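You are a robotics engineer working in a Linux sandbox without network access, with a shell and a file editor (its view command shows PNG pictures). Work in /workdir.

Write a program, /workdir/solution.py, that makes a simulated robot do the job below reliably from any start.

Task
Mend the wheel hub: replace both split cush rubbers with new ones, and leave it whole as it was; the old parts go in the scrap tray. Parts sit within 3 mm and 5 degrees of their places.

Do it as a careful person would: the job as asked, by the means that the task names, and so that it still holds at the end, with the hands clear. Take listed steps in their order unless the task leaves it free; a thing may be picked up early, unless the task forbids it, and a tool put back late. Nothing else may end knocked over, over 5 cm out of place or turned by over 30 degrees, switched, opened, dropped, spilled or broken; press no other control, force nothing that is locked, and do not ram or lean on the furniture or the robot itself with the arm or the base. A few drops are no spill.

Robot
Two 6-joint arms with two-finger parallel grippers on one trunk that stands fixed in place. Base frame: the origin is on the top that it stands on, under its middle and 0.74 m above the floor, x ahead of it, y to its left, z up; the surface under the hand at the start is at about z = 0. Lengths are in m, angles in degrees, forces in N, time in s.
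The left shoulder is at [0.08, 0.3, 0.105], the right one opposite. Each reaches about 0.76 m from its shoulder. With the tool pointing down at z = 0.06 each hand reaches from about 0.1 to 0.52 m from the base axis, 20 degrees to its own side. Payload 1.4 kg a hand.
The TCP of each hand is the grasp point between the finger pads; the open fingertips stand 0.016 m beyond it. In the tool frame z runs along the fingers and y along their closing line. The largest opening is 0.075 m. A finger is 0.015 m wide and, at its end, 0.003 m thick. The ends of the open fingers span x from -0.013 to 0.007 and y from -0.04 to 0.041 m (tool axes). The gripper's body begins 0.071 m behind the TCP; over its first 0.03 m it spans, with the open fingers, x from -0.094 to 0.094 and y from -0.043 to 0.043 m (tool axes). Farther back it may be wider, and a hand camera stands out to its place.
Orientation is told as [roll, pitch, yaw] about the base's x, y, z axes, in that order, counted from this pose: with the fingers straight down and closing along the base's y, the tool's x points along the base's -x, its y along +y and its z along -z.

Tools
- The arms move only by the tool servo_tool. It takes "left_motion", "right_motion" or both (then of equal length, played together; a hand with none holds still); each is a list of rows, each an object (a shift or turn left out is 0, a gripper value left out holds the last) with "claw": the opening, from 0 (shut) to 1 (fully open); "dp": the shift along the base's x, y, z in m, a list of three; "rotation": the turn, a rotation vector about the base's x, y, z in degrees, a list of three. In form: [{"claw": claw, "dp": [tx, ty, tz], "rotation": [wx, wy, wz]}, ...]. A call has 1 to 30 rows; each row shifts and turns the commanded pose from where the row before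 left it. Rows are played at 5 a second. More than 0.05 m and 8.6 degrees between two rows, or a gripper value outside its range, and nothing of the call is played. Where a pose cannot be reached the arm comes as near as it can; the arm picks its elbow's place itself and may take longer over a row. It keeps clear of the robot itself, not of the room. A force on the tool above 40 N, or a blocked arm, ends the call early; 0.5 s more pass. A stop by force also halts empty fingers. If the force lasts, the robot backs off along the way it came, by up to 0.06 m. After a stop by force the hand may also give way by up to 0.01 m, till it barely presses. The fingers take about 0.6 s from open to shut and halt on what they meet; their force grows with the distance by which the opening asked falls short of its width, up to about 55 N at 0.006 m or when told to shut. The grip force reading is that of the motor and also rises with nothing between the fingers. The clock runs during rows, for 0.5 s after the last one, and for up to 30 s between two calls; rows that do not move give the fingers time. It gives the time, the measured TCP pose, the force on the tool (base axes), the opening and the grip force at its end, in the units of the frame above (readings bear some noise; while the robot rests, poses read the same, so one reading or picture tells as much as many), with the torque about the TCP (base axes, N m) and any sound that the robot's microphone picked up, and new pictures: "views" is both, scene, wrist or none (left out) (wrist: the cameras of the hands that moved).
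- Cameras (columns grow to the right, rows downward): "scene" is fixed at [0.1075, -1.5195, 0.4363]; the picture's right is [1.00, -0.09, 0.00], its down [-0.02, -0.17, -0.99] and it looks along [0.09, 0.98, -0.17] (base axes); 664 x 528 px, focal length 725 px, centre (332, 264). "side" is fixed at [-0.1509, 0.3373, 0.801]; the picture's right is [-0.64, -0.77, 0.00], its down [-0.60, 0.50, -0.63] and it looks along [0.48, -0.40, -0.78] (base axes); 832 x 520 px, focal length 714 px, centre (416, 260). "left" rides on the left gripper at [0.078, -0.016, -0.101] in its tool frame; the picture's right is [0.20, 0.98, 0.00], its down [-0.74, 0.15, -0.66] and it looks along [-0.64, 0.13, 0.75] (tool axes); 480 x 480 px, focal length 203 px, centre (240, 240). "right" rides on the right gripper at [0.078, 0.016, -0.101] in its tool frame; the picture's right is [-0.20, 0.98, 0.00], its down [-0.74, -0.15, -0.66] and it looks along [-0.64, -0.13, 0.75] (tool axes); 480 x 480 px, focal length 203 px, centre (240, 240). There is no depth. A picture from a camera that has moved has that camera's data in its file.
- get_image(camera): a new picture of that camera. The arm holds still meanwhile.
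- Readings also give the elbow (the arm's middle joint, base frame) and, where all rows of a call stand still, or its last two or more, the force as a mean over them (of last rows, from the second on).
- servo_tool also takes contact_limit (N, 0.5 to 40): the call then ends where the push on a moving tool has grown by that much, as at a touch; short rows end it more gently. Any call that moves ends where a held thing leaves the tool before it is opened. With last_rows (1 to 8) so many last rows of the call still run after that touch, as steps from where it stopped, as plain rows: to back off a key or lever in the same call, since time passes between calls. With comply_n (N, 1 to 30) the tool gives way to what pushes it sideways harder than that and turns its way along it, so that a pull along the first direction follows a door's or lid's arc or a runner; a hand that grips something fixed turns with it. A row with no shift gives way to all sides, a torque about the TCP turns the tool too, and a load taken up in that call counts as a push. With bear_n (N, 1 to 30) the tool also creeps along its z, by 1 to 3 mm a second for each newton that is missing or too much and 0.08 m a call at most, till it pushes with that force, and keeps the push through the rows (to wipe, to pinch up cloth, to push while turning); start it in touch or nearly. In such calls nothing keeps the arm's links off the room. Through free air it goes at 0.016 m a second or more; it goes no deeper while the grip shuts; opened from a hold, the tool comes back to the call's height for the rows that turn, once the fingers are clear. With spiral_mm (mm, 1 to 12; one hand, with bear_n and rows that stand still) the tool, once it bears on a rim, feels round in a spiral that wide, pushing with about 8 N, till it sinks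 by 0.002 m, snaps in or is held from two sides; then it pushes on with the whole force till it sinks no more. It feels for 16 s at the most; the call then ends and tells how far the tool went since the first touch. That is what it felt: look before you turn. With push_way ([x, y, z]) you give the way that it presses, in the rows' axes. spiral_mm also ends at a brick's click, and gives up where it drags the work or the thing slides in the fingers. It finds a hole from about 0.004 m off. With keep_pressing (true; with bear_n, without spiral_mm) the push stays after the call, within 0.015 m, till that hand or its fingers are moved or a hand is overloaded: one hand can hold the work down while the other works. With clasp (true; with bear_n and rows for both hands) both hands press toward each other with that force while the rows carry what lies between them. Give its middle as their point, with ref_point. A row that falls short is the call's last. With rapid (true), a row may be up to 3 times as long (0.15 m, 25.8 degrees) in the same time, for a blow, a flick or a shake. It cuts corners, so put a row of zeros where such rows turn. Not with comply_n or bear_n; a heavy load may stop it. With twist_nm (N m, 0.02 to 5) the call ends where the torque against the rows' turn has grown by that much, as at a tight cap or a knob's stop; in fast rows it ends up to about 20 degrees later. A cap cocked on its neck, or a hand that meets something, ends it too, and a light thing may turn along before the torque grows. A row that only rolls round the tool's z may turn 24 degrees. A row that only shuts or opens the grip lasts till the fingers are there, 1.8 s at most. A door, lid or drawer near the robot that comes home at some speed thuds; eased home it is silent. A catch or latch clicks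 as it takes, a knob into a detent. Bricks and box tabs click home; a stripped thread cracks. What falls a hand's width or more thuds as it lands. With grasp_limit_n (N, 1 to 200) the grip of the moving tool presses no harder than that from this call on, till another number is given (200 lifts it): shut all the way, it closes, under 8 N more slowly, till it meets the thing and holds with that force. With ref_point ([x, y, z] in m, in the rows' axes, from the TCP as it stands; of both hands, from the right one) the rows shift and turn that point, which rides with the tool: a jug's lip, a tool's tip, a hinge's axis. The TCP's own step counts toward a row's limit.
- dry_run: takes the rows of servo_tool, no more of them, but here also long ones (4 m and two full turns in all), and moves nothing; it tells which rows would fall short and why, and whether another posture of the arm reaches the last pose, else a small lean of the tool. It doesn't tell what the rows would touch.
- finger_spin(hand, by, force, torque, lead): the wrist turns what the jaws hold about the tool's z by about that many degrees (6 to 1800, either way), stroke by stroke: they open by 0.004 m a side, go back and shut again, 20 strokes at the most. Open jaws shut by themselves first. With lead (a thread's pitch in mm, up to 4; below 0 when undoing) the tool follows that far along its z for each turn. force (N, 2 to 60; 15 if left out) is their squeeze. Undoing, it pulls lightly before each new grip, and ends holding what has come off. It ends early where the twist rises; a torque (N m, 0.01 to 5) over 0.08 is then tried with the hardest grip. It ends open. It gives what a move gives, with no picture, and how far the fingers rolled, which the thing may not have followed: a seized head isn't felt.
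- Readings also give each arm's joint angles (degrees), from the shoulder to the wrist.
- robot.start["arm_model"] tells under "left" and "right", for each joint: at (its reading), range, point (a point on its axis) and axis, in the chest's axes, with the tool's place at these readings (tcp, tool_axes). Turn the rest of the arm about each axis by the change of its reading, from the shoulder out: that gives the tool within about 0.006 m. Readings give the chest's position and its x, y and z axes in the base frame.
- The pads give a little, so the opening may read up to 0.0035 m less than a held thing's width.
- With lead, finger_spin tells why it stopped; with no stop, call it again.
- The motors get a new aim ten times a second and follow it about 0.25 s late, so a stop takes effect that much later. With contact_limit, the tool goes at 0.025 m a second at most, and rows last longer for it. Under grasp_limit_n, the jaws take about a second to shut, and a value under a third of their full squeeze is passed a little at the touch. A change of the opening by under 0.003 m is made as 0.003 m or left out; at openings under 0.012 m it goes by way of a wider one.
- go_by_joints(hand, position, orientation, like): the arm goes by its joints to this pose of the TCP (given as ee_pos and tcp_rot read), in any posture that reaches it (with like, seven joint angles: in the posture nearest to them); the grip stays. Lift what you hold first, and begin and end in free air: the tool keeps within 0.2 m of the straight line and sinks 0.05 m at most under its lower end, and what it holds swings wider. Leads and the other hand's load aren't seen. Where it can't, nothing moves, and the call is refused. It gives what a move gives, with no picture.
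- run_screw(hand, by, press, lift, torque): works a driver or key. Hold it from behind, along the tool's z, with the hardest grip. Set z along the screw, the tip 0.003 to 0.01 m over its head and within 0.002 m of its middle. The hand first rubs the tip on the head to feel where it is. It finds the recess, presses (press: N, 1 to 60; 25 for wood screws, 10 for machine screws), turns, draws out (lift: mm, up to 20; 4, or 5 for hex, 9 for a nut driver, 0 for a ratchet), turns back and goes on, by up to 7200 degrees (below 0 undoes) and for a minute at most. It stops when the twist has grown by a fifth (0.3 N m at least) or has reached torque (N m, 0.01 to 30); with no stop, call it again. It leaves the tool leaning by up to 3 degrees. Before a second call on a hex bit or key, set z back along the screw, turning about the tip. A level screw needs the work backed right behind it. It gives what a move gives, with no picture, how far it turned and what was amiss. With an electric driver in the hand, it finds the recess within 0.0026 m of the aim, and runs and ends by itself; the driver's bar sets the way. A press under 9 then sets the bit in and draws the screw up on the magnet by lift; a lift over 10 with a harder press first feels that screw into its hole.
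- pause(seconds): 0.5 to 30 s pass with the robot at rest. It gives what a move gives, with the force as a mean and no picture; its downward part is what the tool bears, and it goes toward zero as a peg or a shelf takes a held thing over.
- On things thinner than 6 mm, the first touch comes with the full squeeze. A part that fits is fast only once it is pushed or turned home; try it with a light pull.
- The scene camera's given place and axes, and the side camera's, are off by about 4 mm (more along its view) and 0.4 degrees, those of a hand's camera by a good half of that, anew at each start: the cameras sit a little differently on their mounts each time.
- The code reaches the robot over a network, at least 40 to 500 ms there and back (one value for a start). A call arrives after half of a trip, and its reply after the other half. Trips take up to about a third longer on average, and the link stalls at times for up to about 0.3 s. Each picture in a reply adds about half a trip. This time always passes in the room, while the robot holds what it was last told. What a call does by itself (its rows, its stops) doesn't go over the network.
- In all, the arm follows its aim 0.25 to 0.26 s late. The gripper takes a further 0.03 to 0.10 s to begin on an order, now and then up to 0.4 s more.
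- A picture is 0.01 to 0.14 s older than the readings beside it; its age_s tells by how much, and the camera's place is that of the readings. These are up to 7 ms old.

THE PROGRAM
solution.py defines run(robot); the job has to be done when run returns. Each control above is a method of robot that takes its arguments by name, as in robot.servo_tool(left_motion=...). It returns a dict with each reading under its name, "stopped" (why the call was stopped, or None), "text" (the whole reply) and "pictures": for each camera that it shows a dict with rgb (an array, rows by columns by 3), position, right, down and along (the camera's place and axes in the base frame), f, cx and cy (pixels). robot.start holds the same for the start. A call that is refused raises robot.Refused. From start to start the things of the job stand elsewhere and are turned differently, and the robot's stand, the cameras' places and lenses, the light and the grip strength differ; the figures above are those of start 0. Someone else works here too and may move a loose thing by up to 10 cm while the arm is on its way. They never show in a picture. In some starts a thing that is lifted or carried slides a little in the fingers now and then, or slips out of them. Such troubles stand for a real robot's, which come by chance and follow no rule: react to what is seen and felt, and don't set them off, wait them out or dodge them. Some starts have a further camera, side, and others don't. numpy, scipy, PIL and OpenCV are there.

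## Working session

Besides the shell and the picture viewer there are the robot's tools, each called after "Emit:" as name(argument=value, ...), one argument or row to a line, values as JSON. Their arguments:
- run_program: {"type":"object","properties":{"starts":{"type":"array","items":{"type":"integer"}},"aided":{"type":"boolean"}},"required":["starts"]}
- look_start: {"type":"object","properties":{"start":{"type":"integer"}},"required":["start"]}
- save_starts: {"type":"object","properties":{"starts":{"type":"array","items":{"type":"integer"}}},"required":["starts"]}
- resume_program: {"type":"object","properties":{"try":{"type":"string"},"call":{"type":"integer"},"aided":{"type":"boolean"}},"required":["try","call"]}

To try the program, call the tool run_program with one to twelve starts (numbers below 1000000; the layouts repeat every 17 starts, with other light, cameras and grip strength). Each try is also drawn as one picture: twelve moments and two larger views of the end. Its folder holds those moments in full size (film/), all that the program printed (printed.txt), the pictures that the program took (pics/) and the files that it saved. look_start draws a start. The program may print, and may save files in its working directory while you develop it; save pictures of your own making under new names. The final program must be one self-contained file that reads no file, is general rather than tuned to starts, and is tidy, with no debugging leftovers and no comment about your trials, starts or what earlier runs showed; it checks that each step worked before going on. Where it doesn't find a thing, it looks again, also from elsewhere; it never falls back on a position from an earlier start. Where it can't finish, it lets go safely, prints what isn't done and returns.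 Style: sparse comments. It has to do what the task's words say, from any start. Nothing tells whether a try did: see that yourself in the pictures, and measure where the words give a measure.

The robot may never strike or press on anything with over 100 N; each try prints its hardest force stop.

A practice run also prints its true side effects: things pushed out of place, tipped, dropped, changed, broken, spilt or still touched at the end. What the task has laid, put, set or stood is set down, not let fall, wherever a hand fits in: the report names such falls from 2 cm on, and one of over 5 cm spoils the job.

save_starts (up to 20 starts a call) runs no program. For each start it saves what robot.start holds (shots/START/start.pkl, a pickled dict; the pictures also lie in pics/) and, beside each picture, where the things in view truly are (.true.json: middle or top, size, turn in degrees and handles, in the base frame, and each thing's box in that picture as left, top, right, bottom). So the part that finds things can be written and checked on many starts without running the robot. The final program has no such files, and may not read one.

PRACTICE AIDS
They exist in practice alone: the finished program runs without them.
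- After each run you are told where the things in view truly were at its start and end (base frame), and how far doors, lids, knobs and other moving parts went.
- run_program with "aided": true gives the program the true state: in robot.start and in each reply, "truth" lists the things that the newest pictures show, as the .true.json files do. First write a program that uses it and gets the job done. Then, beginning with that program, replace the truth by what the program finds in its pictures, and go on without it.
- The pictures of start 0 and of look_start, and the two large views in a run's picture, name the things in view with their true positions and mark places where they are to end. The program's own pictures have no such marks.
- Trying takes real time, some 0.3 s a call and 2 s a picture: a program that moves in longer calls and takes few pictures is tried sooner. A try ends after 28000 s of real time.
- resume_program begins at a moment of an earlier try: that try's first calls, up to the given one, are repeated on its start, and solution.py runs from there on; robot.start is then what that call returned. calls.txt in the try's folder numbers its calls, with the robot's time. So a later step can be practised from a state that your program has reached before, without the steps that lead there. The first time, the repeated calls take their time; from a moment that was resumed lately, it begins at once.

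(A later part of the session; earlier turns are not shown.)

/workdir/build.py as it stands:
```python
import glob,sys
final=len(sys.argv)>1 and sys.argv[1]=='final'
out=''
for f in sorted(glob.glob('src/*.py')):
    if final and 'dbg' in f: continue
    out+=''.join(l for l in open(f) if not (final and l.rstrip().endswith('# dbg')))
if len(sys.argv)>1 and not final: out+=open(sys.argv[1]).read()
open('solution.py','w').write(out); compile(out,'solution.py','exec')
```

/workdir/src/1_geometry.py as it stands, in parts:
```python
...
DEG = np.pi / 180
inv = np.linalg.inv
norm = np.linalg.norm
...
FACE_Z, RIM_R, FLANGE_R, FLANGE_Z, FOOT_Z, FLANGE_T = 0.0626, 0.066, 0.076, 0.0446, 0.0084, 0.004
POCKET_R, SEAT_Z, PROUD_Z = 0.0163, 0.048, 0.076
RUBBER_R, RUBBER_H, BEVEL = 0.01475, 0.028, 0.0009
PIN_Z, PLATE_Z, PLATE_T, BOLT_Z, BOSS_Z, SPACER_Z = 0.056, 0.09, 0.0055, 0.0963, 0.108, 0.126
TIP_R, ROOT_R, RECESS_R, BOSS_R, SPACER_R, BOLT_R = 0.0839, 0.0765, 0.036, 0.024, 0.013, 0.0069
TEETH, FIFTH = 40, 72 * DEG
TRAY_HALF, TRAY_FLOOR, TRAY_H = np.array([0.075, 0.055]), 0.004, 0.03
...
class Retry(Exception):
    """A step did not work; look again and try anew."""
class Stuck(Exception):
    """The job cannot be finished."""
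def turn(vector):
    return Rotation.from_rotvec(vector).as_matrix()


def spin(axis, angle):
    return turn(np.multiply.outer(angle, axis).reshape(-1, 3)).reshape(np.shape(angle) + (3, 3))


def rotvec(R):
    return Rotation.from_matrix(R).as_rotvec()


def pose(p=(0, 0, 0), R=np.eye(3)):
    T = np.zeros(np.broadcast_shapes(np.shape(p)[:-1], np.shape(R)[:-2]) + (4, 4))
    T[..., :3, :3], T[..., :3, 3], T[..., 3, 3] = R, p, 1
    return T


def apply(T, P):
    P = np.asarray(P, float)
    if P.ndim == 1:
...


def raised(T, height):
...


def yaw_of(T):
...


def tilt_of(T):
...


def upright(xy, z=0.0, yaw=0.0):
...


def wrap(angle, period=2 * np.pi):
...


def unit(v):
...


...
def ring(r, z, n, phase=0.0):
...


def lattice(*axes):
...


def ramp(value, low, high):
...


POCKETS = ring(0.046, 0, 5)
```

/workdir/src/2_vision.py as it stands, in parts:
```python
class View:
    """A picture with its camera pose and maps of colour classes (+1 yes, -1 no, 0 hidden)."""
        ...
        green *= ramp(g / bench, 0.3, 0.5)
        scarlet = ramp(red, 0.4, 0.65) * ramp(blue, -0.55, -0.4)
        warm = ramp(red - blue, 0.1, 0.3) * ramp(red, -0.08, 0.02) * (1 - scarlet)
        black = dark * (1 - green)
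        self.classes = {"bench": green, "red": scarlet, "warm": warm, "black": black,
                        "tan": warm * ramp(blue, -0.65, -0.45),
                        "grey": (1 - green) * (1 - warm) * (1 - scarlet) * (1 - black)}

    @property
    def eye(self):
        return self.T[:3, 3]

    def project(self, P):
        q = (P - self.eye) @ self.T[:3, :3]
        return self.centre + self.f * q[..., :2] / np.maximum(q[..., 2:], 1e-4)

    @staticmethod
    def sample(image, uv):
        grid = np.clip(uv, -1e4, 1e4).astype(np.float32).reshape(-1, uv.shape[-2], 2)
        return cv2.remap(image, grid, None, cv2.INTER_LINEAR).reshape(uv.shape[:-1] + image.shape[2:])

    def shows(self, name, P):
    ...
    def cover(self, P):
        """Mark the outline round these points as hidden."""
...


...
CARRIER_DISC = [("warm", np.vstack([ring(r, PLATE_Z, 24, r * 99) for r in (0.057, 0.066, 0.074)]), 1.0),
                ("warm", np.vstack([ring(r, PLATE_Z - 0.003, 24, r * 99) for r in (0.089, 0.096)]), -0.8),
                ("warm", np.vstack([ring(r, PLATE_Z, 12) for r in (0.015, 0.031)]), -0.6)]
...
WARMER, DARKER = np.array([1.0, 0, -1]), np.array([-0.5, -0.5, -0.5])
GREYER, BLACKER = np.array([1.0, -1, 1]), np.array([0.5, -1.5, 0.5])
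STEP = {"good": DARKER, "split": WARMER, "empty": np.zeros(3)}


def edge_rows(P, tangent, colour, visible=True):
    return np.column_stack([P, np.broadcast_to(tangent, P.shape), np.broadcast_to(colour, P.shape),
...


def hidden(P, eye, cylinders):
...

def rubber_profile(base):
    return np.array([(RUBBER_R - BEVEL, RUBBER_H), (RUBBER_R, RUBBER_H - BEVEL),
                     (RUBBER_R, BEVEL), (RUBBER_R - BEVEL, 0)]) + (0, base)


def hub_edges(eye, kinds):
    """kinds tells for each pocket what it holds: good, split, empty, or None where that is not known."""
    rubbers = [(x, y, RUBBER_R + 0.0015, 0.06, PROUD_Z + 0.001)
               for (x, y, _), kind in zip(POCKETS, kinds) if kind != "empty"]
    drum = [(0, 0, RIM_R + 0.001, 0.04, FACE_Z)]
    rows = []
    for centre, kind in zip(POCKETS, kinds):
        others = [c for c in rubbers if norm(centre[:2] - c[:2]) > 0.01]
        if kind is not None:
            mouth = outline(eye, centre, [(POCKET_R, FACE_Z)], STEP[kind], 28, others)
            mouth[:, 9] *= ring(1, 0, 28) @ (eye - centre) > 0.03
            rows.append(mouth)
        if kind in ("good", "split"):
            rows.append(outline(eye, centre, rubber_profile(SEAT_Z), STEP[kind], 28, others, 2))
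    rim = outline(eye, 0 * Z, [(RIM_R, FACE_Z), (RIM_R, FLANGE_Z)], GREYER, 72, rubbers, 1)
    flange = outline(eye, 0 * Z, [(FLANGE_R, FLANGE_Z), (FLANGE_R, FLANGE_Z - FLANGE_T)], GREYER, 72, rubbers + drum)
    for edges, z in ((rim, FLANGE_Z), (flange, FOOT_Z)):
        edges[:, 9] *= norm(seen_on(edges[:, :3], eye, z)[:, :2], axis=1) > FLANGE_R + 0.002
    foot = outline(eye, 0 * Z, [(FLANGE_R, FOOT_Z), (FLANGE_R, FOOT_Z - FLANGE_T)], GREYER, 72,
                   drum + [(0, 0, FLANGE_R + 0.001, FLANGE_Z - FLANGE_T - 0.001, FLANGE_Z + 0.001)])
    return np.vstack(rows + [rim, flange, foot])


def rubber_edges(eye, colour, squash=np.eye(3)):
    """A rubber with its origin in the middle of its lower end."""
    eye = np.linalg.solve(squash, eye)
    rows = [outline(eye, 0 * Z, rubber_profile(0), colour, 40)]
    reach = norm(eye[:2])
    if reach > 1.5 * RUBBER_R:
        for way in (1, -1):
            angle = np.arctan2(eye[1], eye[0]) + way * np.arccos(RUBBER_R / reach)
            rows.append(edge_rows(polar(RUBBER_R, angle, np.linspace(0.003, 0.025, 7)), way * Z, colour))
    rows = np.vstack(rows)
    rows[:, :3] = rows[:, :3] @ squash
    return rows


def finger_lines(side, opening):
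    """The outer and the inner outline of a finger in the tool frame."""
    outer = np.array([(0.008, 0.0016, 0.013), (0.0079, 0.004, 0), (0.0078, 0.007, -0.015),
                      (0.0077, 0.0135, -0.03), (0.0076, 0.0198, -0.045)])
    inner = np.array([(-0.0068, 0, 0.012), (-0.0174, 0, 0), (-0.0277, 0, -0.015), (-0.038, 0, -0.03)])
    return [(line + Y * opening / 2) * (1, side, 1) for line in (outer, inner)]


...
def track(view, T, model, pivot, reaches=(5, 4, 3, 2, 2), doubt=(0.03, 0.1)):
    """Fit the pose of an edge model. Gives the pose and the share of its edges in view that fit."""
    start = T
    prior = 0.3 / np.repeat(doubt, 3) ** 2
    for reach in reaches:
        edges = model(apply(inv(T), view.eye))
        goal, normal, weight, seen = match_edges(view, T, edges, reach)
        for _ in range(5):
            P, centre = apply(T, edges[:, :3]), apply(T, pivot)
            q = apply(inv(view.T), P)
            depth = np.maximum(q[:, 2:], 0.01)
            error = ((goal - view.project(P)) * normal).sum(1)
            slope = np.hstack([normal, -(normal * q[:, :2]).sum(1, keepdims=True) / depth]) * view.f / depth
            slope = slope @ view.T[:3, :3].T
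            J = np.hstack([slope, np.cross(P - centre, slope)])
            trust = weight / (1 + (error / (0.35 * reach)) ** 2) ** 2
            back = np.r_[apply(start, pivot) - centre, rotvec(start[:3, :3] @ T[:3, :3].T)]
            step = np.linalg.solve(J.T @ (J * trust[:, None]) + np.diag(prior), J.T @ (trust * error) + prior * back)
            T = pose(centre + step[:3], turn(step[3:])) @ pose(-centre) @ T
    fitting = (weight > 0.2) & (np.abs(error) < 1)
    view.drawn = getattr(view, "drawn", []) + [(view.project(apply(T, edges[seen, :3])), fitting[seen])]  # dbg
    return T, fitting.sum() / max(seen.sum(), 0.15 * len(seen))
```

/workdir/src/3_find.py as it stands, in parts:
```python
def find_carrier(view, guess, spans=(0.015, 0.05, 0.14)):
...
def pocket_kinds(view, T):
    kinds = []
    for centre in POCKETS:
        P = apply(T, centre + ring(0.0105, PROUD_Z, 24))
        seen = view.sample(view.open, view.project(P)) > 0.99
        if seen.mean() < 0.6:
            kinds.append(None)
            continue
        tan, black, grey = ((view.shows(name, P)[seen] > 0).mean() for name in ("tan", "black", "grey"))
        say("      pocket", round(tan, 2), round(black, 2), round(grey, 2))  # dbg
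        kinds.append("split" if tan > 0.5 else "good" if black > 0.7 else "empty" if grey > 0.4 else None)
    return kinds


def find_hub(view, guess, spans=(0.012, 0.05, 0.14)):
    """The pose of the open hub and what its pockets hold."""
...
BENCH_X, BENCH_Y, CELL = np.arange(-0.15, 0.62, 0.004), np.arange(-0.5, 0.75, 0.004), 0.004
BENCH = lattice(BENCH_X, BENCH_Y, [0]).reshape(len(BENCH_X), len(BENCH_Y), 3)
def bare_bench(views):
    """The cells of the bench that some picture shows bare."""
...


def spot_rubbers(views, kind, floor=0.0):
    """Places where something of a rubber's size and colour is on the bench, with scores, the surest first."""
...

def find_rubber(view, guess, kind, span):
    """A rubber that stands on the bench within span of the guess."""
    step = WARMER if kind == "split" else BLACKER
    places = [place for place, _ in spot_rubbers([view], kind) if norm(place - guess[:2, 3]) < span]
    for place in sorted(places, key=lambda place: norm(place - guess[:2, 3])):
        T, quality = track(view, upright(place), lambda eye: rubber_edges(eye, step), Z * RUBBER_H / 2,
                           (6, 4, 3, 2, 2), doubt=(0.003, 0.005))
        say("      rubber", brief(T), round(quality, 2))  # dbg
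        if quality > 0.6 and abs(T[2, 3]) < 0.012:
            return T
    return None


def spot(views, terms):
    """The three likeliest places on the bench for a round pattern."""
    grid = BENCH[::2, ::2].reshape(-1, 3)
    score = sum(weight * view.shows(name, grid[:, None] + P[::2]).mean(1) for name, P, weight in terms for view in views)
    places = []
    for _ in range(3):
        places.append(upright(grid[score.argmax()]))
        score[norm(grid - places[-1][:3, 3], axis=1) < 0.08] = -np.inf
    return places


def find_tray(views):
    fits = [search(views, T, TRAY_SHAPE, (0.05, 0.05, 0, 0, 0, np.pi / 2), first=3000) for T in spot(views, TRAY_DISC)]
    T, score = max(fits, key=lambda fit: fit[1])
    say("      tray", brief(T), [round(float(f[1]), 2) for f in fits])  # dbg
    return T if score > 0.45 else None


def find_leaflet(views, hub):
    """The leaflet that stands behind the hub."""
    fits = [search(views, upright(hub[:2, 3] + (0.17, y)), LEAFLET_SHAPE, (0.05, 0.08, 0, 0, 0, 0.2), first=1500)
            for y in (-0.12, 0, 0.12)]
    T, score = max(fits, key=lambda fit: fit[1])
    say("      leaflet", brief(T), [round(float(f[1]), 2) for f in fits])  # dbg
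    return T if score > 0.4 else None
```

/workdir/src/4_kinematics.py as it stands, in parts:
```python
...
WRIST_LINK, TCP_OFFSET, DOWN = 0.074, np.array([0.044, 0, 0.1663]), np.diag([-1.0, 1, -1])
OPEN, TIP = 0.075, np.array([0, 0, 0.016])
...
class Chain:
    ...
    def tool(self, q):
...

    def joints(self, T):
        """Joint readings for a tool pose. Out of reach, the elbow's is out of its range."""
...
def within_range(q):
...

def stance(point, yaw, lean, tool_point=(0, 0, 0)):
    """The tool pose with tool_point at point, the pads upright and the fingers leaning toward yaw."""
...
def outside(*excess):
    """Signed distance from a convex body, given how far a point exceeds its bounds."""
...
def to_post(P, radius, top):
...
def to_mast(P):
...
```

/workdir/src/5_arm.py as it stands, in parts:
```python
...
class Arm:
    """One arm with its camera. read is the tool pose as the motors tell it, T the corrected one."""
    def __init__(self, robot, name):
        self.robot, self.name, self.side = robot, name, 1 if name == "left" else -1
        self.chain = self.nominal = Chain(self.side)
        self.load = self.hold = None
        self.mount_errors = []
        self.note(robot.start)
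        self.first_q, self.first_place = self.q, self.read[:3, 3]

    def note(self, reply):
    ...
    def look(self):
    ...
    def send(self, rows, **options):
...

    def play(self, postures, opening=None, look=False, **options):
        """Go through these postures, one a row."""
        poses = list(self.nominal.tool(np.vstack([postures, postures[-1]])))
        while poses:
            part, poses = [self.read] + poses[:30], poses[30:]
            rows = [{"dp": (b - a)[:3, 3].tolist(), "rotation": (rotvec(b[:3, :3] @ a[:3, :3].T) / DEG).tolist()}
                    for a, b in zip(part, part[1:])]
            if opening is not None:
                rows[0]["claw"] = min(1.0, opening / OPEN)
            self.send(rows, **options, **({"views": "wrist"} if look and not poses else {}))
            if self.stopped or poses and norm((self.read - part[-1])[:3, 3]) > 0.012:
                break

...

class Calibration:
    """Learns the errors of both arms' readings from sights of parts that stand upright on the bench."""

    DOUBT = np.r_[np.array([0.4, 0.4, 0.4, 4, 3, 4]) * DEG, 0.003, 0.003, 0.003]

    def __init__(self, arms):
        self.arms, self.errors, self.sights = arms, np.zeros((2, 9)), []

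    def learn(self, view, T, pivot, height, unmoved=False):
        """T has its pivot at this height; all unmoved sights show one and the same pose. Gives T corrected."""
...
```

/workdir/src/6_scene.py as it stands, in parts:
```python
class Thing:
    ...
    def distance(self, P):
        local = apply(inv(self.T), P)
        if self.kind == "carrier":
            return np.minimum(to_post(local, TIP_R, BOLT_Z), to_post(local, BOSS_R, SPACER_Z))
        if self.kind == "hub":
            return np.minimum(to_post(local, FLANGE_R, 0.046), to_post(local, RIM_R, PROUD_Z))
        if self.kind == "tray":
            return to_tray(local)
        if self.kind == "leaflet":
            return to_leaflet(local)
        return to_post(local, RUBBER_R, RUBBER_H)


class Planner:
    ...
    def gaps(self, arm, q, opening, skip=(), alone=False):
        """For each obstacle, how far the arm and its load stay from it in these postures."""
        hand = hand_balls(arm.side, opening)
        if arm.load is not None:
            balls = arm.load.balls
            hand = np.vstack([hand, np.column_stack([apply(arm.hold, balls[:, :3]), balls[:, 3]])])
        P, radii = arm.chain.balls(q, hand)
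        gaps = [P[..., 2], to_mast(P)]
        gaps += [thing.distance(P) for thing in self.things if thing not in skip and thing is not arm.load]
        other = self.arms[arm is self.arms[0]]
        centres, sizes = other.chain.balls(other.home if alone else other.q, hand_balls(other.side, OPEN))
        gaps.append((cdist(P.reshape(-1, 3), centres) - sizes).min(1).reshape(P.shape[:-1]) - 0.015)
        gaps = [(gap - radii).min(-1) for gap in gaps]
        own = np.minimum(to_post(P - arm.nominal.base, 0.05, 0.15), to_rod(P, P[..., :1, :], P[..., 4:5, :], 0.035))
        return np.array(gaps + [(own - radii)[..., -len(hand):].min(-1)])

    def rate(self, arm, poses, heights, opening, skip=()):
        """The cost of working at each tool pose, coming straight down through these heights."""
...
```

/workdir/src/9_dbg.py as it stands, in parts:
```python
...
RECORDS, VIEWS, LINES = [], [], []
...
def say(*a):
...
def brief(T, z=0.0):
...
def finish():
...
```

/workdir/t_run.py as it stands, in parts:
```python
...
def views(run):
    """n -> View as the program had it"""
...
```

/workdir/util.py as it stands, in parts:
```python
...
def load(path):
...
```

View /workdir/v/m.png

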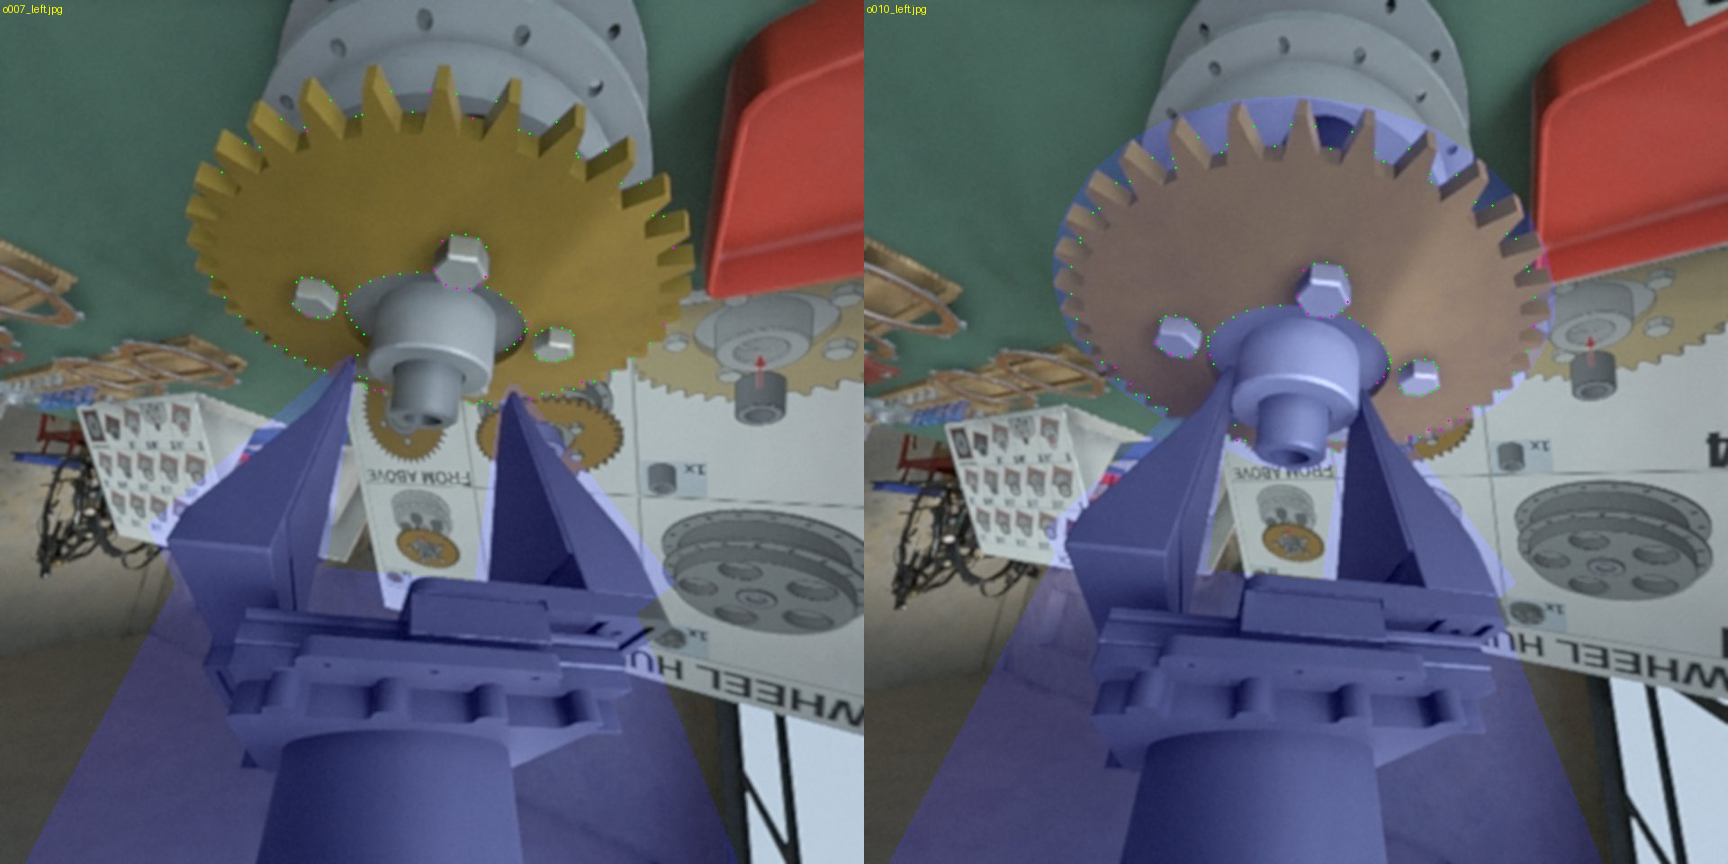

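```bash
cd /workdir && python3 - <<'E'
s=open('src/2_vision.py').read()
a=s.index('def rubber_edges'); b=s.index('def finger_lines')
s=s[:a]+'''def silhouette(eye, P, colour, n=56):
    """The outline of the convex body round these points."""
    ray = unit(P.mean(0) - eye)
    across = unit(np.cross(ray, (0.3, 0.5, 0.1)))
    flat = (P - eye) @ np.array([across, np.cross(ray, across)]).T / ((P - eye) @ ray)[:, None]
    hull = cv2.convexHull(flat.astype(np.float32), clockwise=True, returnPoints=False)[:, 0]
    hull = np.r_[hull, hull[0]]
    way = np.r_[0, np.cumsum(norm(np.diff(flat[hull], axis=0), axis=1))]
    side, share = np.divmod(np.interp((np.arange(n) + 0.5) / n * way[-1], way, np.arange(len(way))), 1)
    start, step = P[hull[side.astype(int)]], np.diff(P[hull], axis=0)[side.astype(int)]
    return edge_rows(start + share[:, None] * step, unit(step), colour)


'''+s[b:]
a=s.index('def rubber_profile'); b=s.index('def hub_edges')
s=s[:a]+s[b:]
s=s.replace('rubber_profile(SEAT_Z)','RUBBER_PROFILE + (0, SEAT_Z)')
s=s.replace('''STEP = {"good": DARKER, "split": WARMER, "empty": np.zeros(3)}
''','''STEP = {"good": DARKER, "split": WARMER, "empty": np.zeros(3)}
RUBBER_PROFILE = np.array([(RUBBER_R - BEVEL, RUBBER_H), (RUBBER_R, RUBBER_H - BEVEL), (RUBBER_R, BEVEL), (RUBBER_R - BEVEL, 0)])
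RUBBER = np.vstack([ring(r, z, 36) for r, z in RUBBER_PROFILE])
''')
s=s.replace('''    prior = 0.3 / np.repeat(doubt, 3) ** 2
''','''    prior = 0.3 / np.repeat(doubt, 6 // len(doubt)) ** 2
''')
open('src/2_vision.py','w').write(s)
E
python3 build.py
cat > t_sq.py <<'E'
from t_run import *
V=views('runs/007_start0')
for n in (29,30):
    T,q=S.track(V[n],S.upright((.194,.0167)),lambda e:S.silhouette(e,S.RUBBER,S.BLACKER),S.Z*.014,(6,4,3,2,2),doubt=(.02,.005)); print(n,S.brief(T),q)
    for yaw in range(0,180,20):
        T0=S.pose((.192,.018,S.RUBBER_R),S.spin(S.Z,yaw*S.DEG)@S.spin(S.Y,np.pi/2))@S.pose(-S.Z*.014)
        T,q=S.track(V[n],T0,lambda e:S.silhouette(e,S.RUBBER,S.BLACKER),S.Z*.014,(6,4,3,2,2),doubt=(.01,.01,.002,.01,.01,.3)); print('  ',yaw,S.brief(T,.014),round(q,2))
E
python3 t_sq.py
```

```text
29 [192.3  18.4   0.4] rot [ 0. -0.  0.] 1.0
   0 [192.5  18.1  14.1] rot [ 22.1  88.1 -22. ] 0.79
   20 [191.8  17.6  15.5] rot [-17.5  88.8  17.5] 0.3
   40 [194.5  15.4  14.8] rot [-37.6  84.3  37.6] 0.48
   60 [195.5  17.1  15. ] rot [-46.1  81.1  46.1] 0.45
   80 [191.   19.3  15.8] rot [-50.3  79.2  50.4] 0.39
   100 [192.3  18.7  14.7] rot [-83.4  59.   83.3] 0.38
   120 [192.7  18.2  14. ] rot [-102.4   39.9  102.5] 0.73
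   140 [192.7  18.2  14. ] rot [-102.5   39.7  102.6] 0.73
   160 [192.5  18.2  14.2] rot [-111.1   28.5  111.1] 0.75
30 [191.8  18.2   0.9] rot [ 0. -0.  0.] 1.0
   0 [192.5  18.   14.3] rot [ 20.3  88.3 -20.3] 0.66
   20 [192.6  17.5  14. ] rot [-3.6 89.9  3.5] 0.3
   40 [193.8  15.5  14.4] rot [-40.3  83.3  40.3] 0.48
   60 [194.3  16.4  13.8] rot [-44.7  81.7  44.7] 0.5
   80 [195.2  17.4  14.1] rot [-50.3  79.4  50.4] 0.5
   100 [191.9  17.7  14.5] rot [-89.7  53.4  89.6] 0.38
   120 [191.6  18.   14.9] rot [-104.7   37.2  104.6] 0.71
   140 [191.7  17.8  14.8] rot [-105.    36.9  104.9] 0.7
   160 [192.6  18.   14.2] rot [-113.    26.1  112.8] 0.66
```

```bash
cd /workdir && python3 - <<'E'
s=open('src/5_arm.py').read()
s=s.replace('''        self.load = self.hold = None
''','''        self.load = self.hold = self.shape = None
''')
s=s.replace('''        self.first_q, self.first_place = self.q, self.read[:3, 3]
''','''        self.aim, self.first_q, self.first_place = self.q, self.q, self.read[:3, 3]
''')
a=s.index('    def play(self'); b=s.index('class Calibration')
s=s[:a]+'''    def play(self, start, postures, opening=None, look=False, **options):
        """Go on from the start posture through these postures, one a row."""
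        poses = self.nominal.tool(np.vstack([start, postures, postures[-1]]))
        rows = [{"dp": (b - a)[:3, 3].tolist(), "rotation": (rotvec(b[:3, :3] @ a[:3, :3].T) / DEG).tolist()}
                for a, b in zip(poses, poses[1:])]
        if opening is not None:
            rows[0]["claw"] = min(1.0, opening / OPEN)
        for first in range(0, len(rows), 30):
            views = "wrist" if look and first + 30 >= len(rows) else "none"
            self.send(rows[first:first + 30], views=views, **options)
            if self.stopped:
                break
        self.aim = self.q if self.stopped else postures[-1]

    def follow(self, waypoints, **options):
        """Go by the joints from posture to posture."""
        pace, postures = 0.035 if self.load is None else 0.025, []
        for a, b in zip([self.q] + waypoints, waypoints):
            fine = self.nominal.tool(np.linspace(a, b, 9))
            shift = norm(np.diff(fine[:, :3, 3], axis=0), axis=1).max()
            angle = norm(rotvec(fine[1:, :3, :3] @ np.swapaxes(fine[:-1, :3, :3], 1, 2)), axis=1).max()
            postures.extend(np.linspace(a, b, int(8 * max(shift / pace, angle / (6 * DEG))) + 2)[1:])
        self.play(self.q, postures, **options)

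    def glide(self, *goals, pace=0.012, touching=False, **options):
        """Go straight to each tool pose. In touch, the way starts at the last aim, which the soft arm trails."""
        start, poses = self.aim if touching else self.q, []
        for a, b in zip((self.chain.tool(start),) + goals, goals):
            shift, angle = (b - a)[:3, 3], rotvec(b[:3, :3] @ a[:3, :3].T)
            rows = int(max(norm(shift) / pace, norm(angle) / (3 * DEG))) + 1
            share = np.minimum(np.arange(1, rows + (1 if b is goals[-1] else 4))[:, None] / rows, 1)
            poses.extend(pose(a[:3, 3] + share * shift, turn(share * angle) @ a[:3, :3]))
        self.play(start, within_range(self.chain.joints(np.array(poses))), **options)
        say("      glide off", ((self.T - b)[:3, 3] * 1000).round(1), (rotvec(self.T[:3, :3] @ b[:3, :3].T) / DEG).round(1))  # dbg

    def settle(self, goal, within=0.0008, **options):
        """Go to a tool pose in free air and correct what is left over."""
        for _ in range(3):
            self.glide(goal, **options)
            if norm((self.T - goal)[:3, 3]) < within or self.stopped:
                break

    def grip(self, opening, force=200, look=False):
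        self.send([{"claw": min(1.0, opening / OPEN)}, {"dp": [0, 0, 0]}],
                  grasp_limit_n=force, views="wrist" if look else "none")


'''+s[b:]
open('src/5_arm.py','w').write(s)

s=open('src/6_scene.py').read()
s=s.replace('''        if arm.load is not None:
            balls''','''        if arm.load is not None and arm.load not in skip:
            balls''')
s=s.replace('''        return to_post(local, RUBBER_R, RUBBER_H)
''','''        return outside(norm(local[..., :2], axis=-1) - RUBBER_R, np.abs(local[..., 2] - RUBBER_H / 2) - RUBBER_H / 2)
''')
s=s.replace('''    @property
    def balls(self):''','''    @property
    def middle(self):
        return apply(self.T, Z * (PLATE_Z if self.kind == "carrier" else RUBBER_H / 2))

    @property
    def balls(self):''')
s=s.replace("to_post(local, FLANGE_R, 0.046)","to_post(local, FLANGE_R, FLANGE_Z)")
open('src/6_scene.py','w').write(s)

s=open('src/3_find.py').read()
a=s.index('def find_rubber'); b=s.index('def spot(')
s=s[:a]+'''def find_rubber(view, guess, kind, span):
    """A rubber that stands or lies on the bench within span of the guess."""
    def model(eye):
        return silhouette(eye, RUBBER, WARMER if kind == "split" else BLACKER)

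    pivot, reaches = Z * RUBBER_H / 2, (6, 4, 3, 2, 2)
    places = [place for place, _ in spot_rubbers([view], kind) if norm(place - guess[:2]) < span]
    for place in sorted(places, key=lambda place: norm(place - guess[:2])):
        fits = [track(view, upright(place), model, pivot, reaches, (0.01, 0.01, 0.003, 0.005, 0.005, 0.005))]
        if fits[0][1] < 0.9:
            for yaw in np.arange(0, 180, 20) * DEG:
                T = upright(place, RUBBER_R, yaw) @ pose(R=spin(Y, np.pi / 2)) @ pose(-pivot)
                fits.append(track(view, T, model, pivot, reaches, (0.01, 0.01, 0.003, 0.005, 0.005, 0.3)))
        T, quality = max(fits, key=lambda fit: fit[1])
        say("      rubber", brief(T, 0.014), [round(float(fit[1]), 2) for fit in fits])  # dbg
        track(view, T, model, pivot, (2,), (1e-5, 1e-5))  # dbg
        view.drawn = view.drawn[-1:]  # dbg
        if quality > 0.65 and abs(apply(T, pivot)[2] - RUBBER_H / 2) < 0.012:
            return T
    return None


def seat_error(view, seat):
    """How far the top of a good rubber is from where it belongs in this seat."""
    def model(eye):
        edges = silhouette(eye, RUBBER, DARKER, 80)
        return edges[edges[:, 2] > FACE_Z - SEAT_Z + 0.003]

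    top = Z * RUBBER_H
    fits = [track(view, raised(seat, height), model, 0 * Z, (5, 3, 2, 2), (1e-4, 1e-4, 0.005, 0.02, 0.02, 0.02))
            for height in (0, 0.005, 0.011)]
    T, quality = max(fits, key=lambda fit: fit[1])
    view.drawn = view.drawn[:-2]  # dbg
    say("      seat", brief(inv(seat) @ T), [round(float(fit[1]), 2) for fit in fits])  # dbg
    return norm(apply(inv(seat) @ T, top) - top) if quality > 0.6 else np.inf


'''+s[b:]
open('src/3_find.py','w').write(s)
E
cat > src/7_job.py <<'E'


PERCHES = [(40, 0.22, 0.22, 25), (45, 0.17, 0.18, 5), (-25, 0.17, 0.18, 10), (95, 0.15, 0.18, 5),
           (5, 0.22, 0.22, 25), (70, 0.22, 0.22, 25), (-95, 0.15, 0.18, 5)]
YAWS = np.arange(-180, 180, 10) * DEG
LEANS = np.array([0, 8, 16, 26, 38]) * DEG
RUBBER_GAP, CARRIER_GAP, GRIP_DEPTH = 0.042, 0.06, 0.009
SOFT_GRIP = 16
NUDGES = np.array([(0, 0), (1, 0), (-1, 0), (0, 1), (0, -1), (2, 0), (-2, 0)]) * 0.0022


class Bench(Planner):
    """What is known of the things on the bench, and the ways of looking at them."""

    def __init__(self, robot):
        super().__init__([Arm(robot, "left"), Arm(robot, "right")])
        self.robot, self.calibration = robot, Calibration(self.arms)
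        self.hub = self.carrier = self.tray = self.leaflet = self.bare = None
        self.kinds = [None] * 5

    def add(self, kind, T):
        self.things.append(Thing(kind, T))
        return self.things[-1]

    def seat(self, pocket):
        return self.hub.T @ pose(POCKETS[pocket] + Z * SEAT_Z)

    def in_tray(self, place):
        return (np.abs(apply(inv(self.tray.T), place)[:2]) < TRAY_HALF).all()

    def loose(self, kind):
        return [thing for thing in self.things if thing.kind == kind and not self.in_tray(thing.middle)]

    def travel(self, arm, q, opening=None, look=True):
        route = self.route(arm, q, max(arm.width, opening or 0))
        if route is None:
            raise Retry("there is no clear way for the arm")
        arm.follow(route, opening=opening, look=look)
        if norm((arm.read - arm.nominal.tool(q))[:3, 3]) > 0.02:
            raise Retry("the arm did not get there")

    def hover(self, arm, goal, height, opening=None, look=True):
        other = self.arms[arm is self.arms[0]]
        if norm(other.q - other.home) > 0.15:
            self.travel(other, other.home, look=False)
        self.travel(arm, within_range(arm.chain.joints(raised(goal, height))), opening, look)

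    def survey(self):
        fixed = [View(picture) for name, picture in self.robot.start["pictures"].items() if name not in ("left", "right")]
        first, views = [arm.look() for arm in self.arms], []
        for arm in self.arms:
            up = within_range(arm.chain.joints(raised(arm.T, max(0, 0.16 - arm.T[2, 3]))))
            arm.follow([up, arm.chain.perch(0, *PERCHES[0][1:]), arm.chain.perch(*PERCHES[0])], look=True)
            views.append(arm.look())
        for guess in spot(fixed + views, CARRIER_DISC):
            for view in views:
                T = find_carrier(view, guess, (0.03, 0.06))
                if T is not None:
                    guess = self.calibration.learn(view, T, Z * PLATE_Z, PLATE_Z, unmoved=True)
                    self.carrier = self.carrier or self.add("carrier", guess)
            if self.carrier:
                break
        self.carrier.T = guess
        self.hub = self.add("hub", guess)
        for view in first + views:
            view.T = view.arm.chain.tool(view.q) @ view.mount
        self.leaflet = self.add("leaflet", find_leaflet(first + views, guess))
        self.tray = self.add("tray", find_tray(views + fixed))
        self.bare = bare_bench(views + fixed)
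        self.find_loose("good", 2, views + fixed)

    def find_loose(self, kind, count, views=()):
        """Look from more and more places until so many rubbers are found on the bench."""
        views = list(views)
        for perch in PERCHES[1:]:
            for arm in self.arms:
                try:
                    self.hover(arm, arm.chain.tool(arm.chain.perch(*perch)), 0, OPEN)
                    views.append(arm.look())
                except Retry:
                    continue
            self.bare |= bare_bench(views)
            for thing in self.loose(kind):
                self.things.remove(thing)
            for place, score in spot_rubbers(views, kind):
                say("      spot", place, round(score, 2), self.free(place))  # dbg
                if self.free(place) and score > 0.6:
                    self.add(kind, upright(place))
            if len(self.loose(kind)) >= count:
                return
        raise Stuck(f"a {kind} rubber is not to be seen")

    def free(self, place):
        P = np.r_[place, 0.005]
        bases = any(abs(P[0] - arm.nominal.base[0]) < 0.05 and abs(P[1] - arm.nominal.base[1]) < 0.115 for arm in self.arms)
        return not bases and to_mast(P) > 0.01 and all(thing.distance(P) > 0.005 for thing in self.things)

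    @property
    def closed(self):
        return norm((self.carrier.T - self.hub.T)[:3, 3]) < 0.03

    def see_carrier(self, arm):
        view, closed = arm.look(), self.closed
        T = find_carrier(view, self.carrier.T)
        if T is None:
            raise Retry("the carrier is not in sight")
        self.carrier.T = self.calibration.learn(view, T, Z * PLATE_Z, PLATE_Z - PIN_Z * (not closed))
        if closed:
            self.hub.T = self.carrier.T
        return self.carrier.T

    def see_hub(self, view):
        found = find_hub(view, self.hub.T)
        if found is None:
            raise Retry("the hub is not in sight")
        self.hub.T = found[0]
        if view.arm.load is None:
            self.hub.T = self.calibration.learn(view, found[0], Z * FACE_Z, FACE_Z)
            self.kinds = [new or old for new, old in zip(found[1], self.kinds)]
        return self.hub.T

    def see_rubber(self, arm, rubber):
        T = find_rubber(arm.look(), rubber.middle, rubber.kind, 0.13)
        if T is None:
            raise Retry("the rubber is not in sight")
        rubber.T = T
        return T

    def see_load(self, arm, first=False):
        """Measure how the thing sits in the fingers. Gives the view with that thing marked as hidden."""
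        view, guess = arm.look(), arm.T @ arm.hold
        if arm.width < (0.04 if arm.load is self.carrier else 0.018):
            raise Retry(f"the fingers lost the {arm.load.kind}")
        if arm.load is self.carrier:
            T = find_carrier(view, guess, (0.015, 0.03))
            if T is None:
                raise Retry("the carrier is not seen in the fingers")
        else:
            across = (inv(guess) @ arm.T)[:3, 1]
            squash = np.eye(3) - np.outer(across, across) * max(0, 1 - (arm.width + 0.0007) / (2 * RUBBER_R))
            P = RUBBER @ squash
            T, quality = track(view, guess, lambda eye: silhouette(eye, P, STEP[arm.load.kind]), Z * RUBBER_H / 2,
                               (6, 4, 3, 2, 2), (0.001, 0.03))
            say("      held", round(quality, 2), brief(inv(guess) @ T))  # dbg
        view.cover(apply(T, CARRIER if arm.load is self.carrier else RUBBER * 1.05))
        arm.load.T, arm.hold = T, inv(arm.T) @ T
        say("      hold", brief(arm.hold), "world", brief(T))  # dbg
        return view


class Job(Bench):
    def best(self, arm, poses, hover, opening, skip, extra=0.0):
        cost = self.rate(arm, poses, (0, hover), opening, skip) + extra
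        return cost.min(), poses[cost.argmin()]

    def seize(self, arm, thing, grip, see, heights, opening, force):
        """Come down on a thing, looking at each height. grip is the tool pose for where it is thought to be."""
        local = inv(thing.T) @ grip
        self.hover(arm, grip, heights[0], opening)
        for height in heights[1:] + (0,):
            planned, thing.T = thing.T, see()
            if norm((thing.T - planned)[:3, 3]) > 0.02:
                raise Retry(f"the {thing.kind} has moved")
            if height:
                arm.glide(raised(thing.T @ local, height), look=True)
        arm.settle(thing.T @ local, 0.0012, contact_limit=12)
        if norm((arm.T - thing.T @ local)[:3, 3]) > 0.004:
            raise Retry(f"the fingers did not get round the {thing.kind}")
        arm.grip(0, force)
        arm.load, arm.hold = thing, inv(arm.T) @ thing.T

    def let_go(self, arm, rise):
        arm.load.T = arm.T @ arm.hold
        arm.grip(CARRIER_GAP if arm.load is self.carrier else RUBBER_GAP)
        arm.load = None
        arm.glide(raised(arm.T, rise), look=True)

    def take_carrier(self):
        T, closed = self.carrier.T, self.closed
        yaw, lean = lattice(yaw_of(T) + np.arange(40) * FIFTH / 8, LEANS).T
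        grips = stance(apply(T, Z * 0.094), yaw, lean, TIP - 0.002 * X)
        options = []
        for arm in self.arms:
            cost = 4 * lean + 0.5 * np.abs(wrap(yaw - yaw_of(T) - np.pi, FIFTH))
            if not closed:
                cost += np.min([self.rate(arm, self.hub.T @ pose(R=spin(Z, k * FIFTH)) @ inv(T) @ grips, (0, 0.035),
                                          CARRIER_GAP, (self.hub, self.carrier)) for k in range(5)], 0)
            cost, grip = self.best(arm, grips, 0.04, CARRIER_GAP, (self.carrier, self.hub)[:1 + closed], cost)
            if closed and np.isfinite(cost):
                cost += self.parking(arm, inv(grip) @ T)[0]
            options.append((cost, arm, grip))
        cost, arm, grip = min(options, key=lambda option: option[0])
        say("  take carrier", arm.name, [round(float(o[0]), 2) for o in options], (arm.chain.joints(grip) / DEG).round())  # dbg
        if not np.isfinite(cost):
            raise Retry("no arm reaches the carrier")
        if not closed:
            self.hover(arm, self.mounting(arm, inv(grip) @ T) @ inv(T) @ grip, 0.025, OPEN)
            self.see_hub(arm.look())
        self.seize(arm, self.carrier, grip, lambda: self.see_carrier(arm), (0.05, 0.016), CARRIER_GAP, 200)
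        goal = raised(arm.T, 0.036)
        arm.glide(goal, pace=0.006)
        arm.glide(goal, look=True)
        self.see_load(arm)
        return arm

    def mounting(self, arm, hold):
        places = self.hub.T @ pose(R=spin(Z, np.arange(5) * FIFTH))
        return self.best(arm, places @ inv(hold), 0.035, CARRIER_GAP, (self.hub, self.carrier))[1] @ hold

    def parking(self, arm, hold):
        room = cv2.distanceTransform(self.bare.astype(np.uint8), cv2.DIST_L2, 5)[::4, ::4] * CELL
        P, room = BENCH[::4, ::4][room > 0.09], room[room > 0.09]
        gap = np.min([thing.distance(P) - (thing.kind == "good") * 0.025 for thing in self.things if thing is not self.carrier], 0)
        cost = 3 * norm(P - self.hub.T[:3, 3], axis=1) + 2 * ramp(np.minimum(gap, room + 0.01), 0.135, 0.09) ** 2
        order = np.argsort(cost)
        order = order[gap[order] > 0.092][:120]
        if not len(order):
            return np.inf, None
        out = np.arctan2(*(P[order] - arm.chain.base)[:, 1::-1].T)
        yaw = out[:, None] + np.array([0, -30, 30, -60, 60]) * DEG - yaw_of(inv(hold) @ pose(R=DOWN))
        places = pose(P[order, None] - Z * PIN_Z, spin(Z, yaw)).reshape(-1, 4, 4)
        return self.best(arm, places @ inv(hold), 0.09, CARRIER_GAP, (self.carrier,), np.repeat(cost[order], 5))

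    def park(self, arm):
        cost, goal = self.parking(arm, arm.hold)
        if not np.isfinite(cost):
            raise Stuck("there is no room for the carrier")
        place = goal @ arm.hold
        say("  park", brief(place), round(cost, 2))  # dbg
        self.hover(arm, goal, 0.045)
        self.see_load(arm)
        arm.glide(raised(place @ inv(arm.hold), 0.01))
        arm.glide(raised(place @ inv(arm.hold), -0.005), pace=0.004)
        self.let_go(arm, 0.06)
        self.see_carrier(arm)

    def inspect(self):
        options = []
        for arm in self.arms:
            out = unit((self.hub.T[:3, 3] - arm.chain.base) * (1, 1, 0))
            cost, goal = self.best(arm, stance(self.hub.T[:3, 3] + 0.02 * out + 0.165 * Z, YAWS, 20 * DEG), 0, OPEN, ())
            options.append((cost + norm((arm.T - goal)[:3, 3]), arm, goal))
        _, arm, goal = min(options, key=lambda option: option[0])
        self.hover(arm, goal, 0, OPEN)
        view = arm.look()
        self.see_hub(view)
        say("  pockets", self.kinds)  # dbg
        return view

    def plan_move(self, source, targets, skips):
        """The arm and its two stances for carrying an upright rubber."""
        options = []
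        for arm, lean in itertools.product(self.arms, LEANS):
            tip = Z * (RUBBER_H - GRIP_DEPTH + 0.004 * np.sin(lean))
            (a, pick), (b, place) = (self.best(arm, np.vstack([stance(apply(T, tip), YAWS, lean, TIP) for T in poses]),
                                               0.045, RUBBER_GAP, skip) for poses, skip in zip(([source], targets), skips))
            options.append((a + b + 4 * lean, arm, pick, place))
        cost, arm, pick, place = min(options, key=lambda option: option[0])
        say("  move", arm.name, round(cost, 2), "lean", round(tilt_of(pick @ pose(R=DOWN)) / DEG), (arm.chain.joints(pick) / DEG).round(), (arm.chain.joints(place) / DEG).round())  # dbg
        if not np.isfinite(cost):
            raise Retry("no arm can carry the rubber there")
        return arm, pick, place

    def tray_places(self):
        places = [self.tray.T @ pose((x, 0, TRAY_FLOOR)) for x in (0.028, -0.028)]
        return [T for T in places if all(thing.distance(T[:3, 3]) > 0.025 for thing in self.things if thing.kind == "split")]

    def scrap(self, pocket):
        arm, pick, place = self.plan_move(self.seat(pocket), self.tray_places(), ((self.hub,), ()))
        rubber = Thing("split", self.seat(pocket))
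        self.seize(arm, rubber, pick, lambda: (self.see_hub(arm.look()), self.seat(pocket))[1], (0.045, 0.016), RUBBER_GAP, 200)
        self.things.append(rubber)
        start = arm.T
        for height in (0.005, 0.01, 0.015, 0.02):  # dbg
            arm.glide(raised(start, height), pace=0.005, touching=True)  # dbg
        say("  pull", [r[1][arm.name + "_force"][2] for r in RECORDS[-4:]])  # dbg
        arm.glide(raised(start, 0.045), pace=0.006, touching=True, look=True)
        self.see_hub(self.see_load(arm))
        self.kinds[pocket] = "empty"
        self.hover(arm, place, 0.07)
        tray = find_tray([self.see_load(arm)])
        if tray is None or norm((tray - self.tray.T)[:3, 3]) > 0.015:
            raise Retry("the tray has moved")
        goal = onto(place, arm.hold, min(self.tray_places(), key=lambda T: norm((T - place)[:3, 3])))
        goal = pose((tray - self.tray.T)[:3, 3]) @ goal
        arm.glide(raised(goal, 0.035))
        arm.glide(raised(goal, 0.005))
        arm.glide(raised(goal, -0.003), pace=0.005, contact_limit=6)
        self.let_go(arm, 0.07)
        arm.look()

    def refill(self, pocket):
        rubber = self.loose("good")[0]
        arm, pick, place = self.plan_move(rubber.T, [self.seat(pocket)], ((rubber,), (self.hub,)))
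        self.seize(arm, rubber, pick, lambda: self.see_rubber(arm, rubber), (0.09, 0.02), RUBBER_GAP, SOFT_GRIP)
        arm.glide(raised(arm.T, 0.06), look=True)
        self.see_load(arm)
        self.hover(arm, place, 0.05)
        self.insert(arm, pocket)

    def insert(self, arm, pocket):
        def measure():
            self.see_hub(self.see_load(arm))
            say("    in pocket frame", brief(inv(self.seat(pocket)) @ arm.load.T))  # dbg
            return onto(arm.T, arm.hold, self.seat(pocket)), (inv(self.seat(pocket)) @ arm.load.T)[2, 3]

        goal, _ = measure()
        arm.glide(raised(goal, 0.026), look=True)
        for nudge in NUDGES:
            goal = pose(measure()[0][:3, :2] @ nudge * (1, 1, 0)) @ onto(arm.T, arm.hold, self.seat(pocket))
            arm.settle(raised(goal, 0.018))
            arm.glide(raised(goal, 0.006), pace=0.004, look=True)
            _, height = measure()
            say("  entry", nudge, round(height * 1000, 1), arm.force)  # dbg
            if height < 0.0123:
                break
            arm.glide(raised(goal, 0.022), touching=True, look=True)
        else:
            raise Retry("the rubber does not enter its pocket")
        arm.grip(0, 35)
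        for extra in (0.007, 0.011, 0.015):
            arm.glide(raised(goal, -extra), goal, pace=0.004, touching=True, look=True)
            _, height = measure()
            say("  pushed", extra, round(height * 1000, 1), arm.force)  # dbg
            if height < 0.001:
                break
        self.things.remove(arm.load)
        self.let_go(arm, 0.04)
        view = arm.look()
        self.see_hub(view)
        say("  seat error", round(1000 * seat_error(view, self.seat(pocket)), 1))  # dbg

    def mount(self, arm):
        place = self.mounting(arm, arm.hold)
        self.hover(arm, place @ inv(arm.hold), 0.035)
        for nudge in NUDGES:
            self.see_load(arm)
            goal = pose(arm.T[:3, :2] @ nudge * (1, 1, 0)) @ place @ inv(arm.hold)
            arm.settle(raised(goal, 0.025))
            arm.glide(raised(goal, 0.011), pace=0.004, look=True)
            self.see_load(arm)
            height = (inv(place) @ self.carrier.T)[2, 3]
            say("  mount", nudge, round(height * 1000, 1), arm.force)  # dbg
            if height < 0.015:
                break
            arm.glide(raised(goal, 0.028), touching=True, look=True)
        else:
            raise Retry("the pins do not enter the rubbers")
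        arm.glide(raised(goal, -0.006), pace=0.004, touching=True, look=True)
        self.see_load(arm)
        say("  mounted", brief(inv(place) @ self.carrier.T), arm.force)  # dbg
        self.let_go(arm, 0.05)
        self.see_carrier(arm)
        say("  carrier", brief(inv(place) @ self.carrier.T))  # dbg

    def work(self):
        self.survey()
        self.park(self.take_carrier())
        self.inspect()
        for pocket in [i for i, kind in enumerate(self.kinds) if kind == "split"]:
            self.scrap(pocket)
            self.refill(pocket)
        view = self.inspect()
        say("  seat errors", [round(1000 * seat_error(view, self.seat(pocket)), 1) for pocket in range(5)])  # dbg
        self.mount(self.take_carrier())
        for arm in self.arms:
            self.travel(arm, arm.home, look=False)


def onto(tool, hold, target):
    """The tool pose, turned as little as can be, that brings a held round thing to the target."""
    T = pose(R=turn(np.cross((tool @ hold)[:3, 2], target[:3, 2]))) @ tool
    return pose((target - T @ hold)[:3, 3]) @ T


def run(robot):
    try:
        Job(robot).work()
    except Exception:
        import traceback
        say(traceback.format_exc()[-700:])
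        robot.get_image(camera="scene")
    finish()
E
python3 - <<'E'
s=open('/workdir/src/2_vision.py').read()
s=s.replace('''RUBBER = np.vstack([ring(r, z, 36) for r, z in RUBBER_PROFILE])
''','''RUBBER = np.vstack([ring(r, z, 36) for r, z in RUBBER_PROFILE])
CARRIER = np.vstack([ring(TIP_R + 0.001, z, 40) for z in (PLATE_Z, PLATE_Z - PLATE_T)] + [ring(0.015, SPACER_Z, 12)])
''')
open('/workdir/src/2_vision.py','w').write(s)
s=open('/workdir/src/3_find.py').read()
s=s.replace('''        say("      pocket", round(tan, 2), round(black, 2), round(grey, 2))  # dbg\n''','')
open('/workdir/src/3_find.py','w').write(s)
E
python3 build.py
```

```text
(no output)
```

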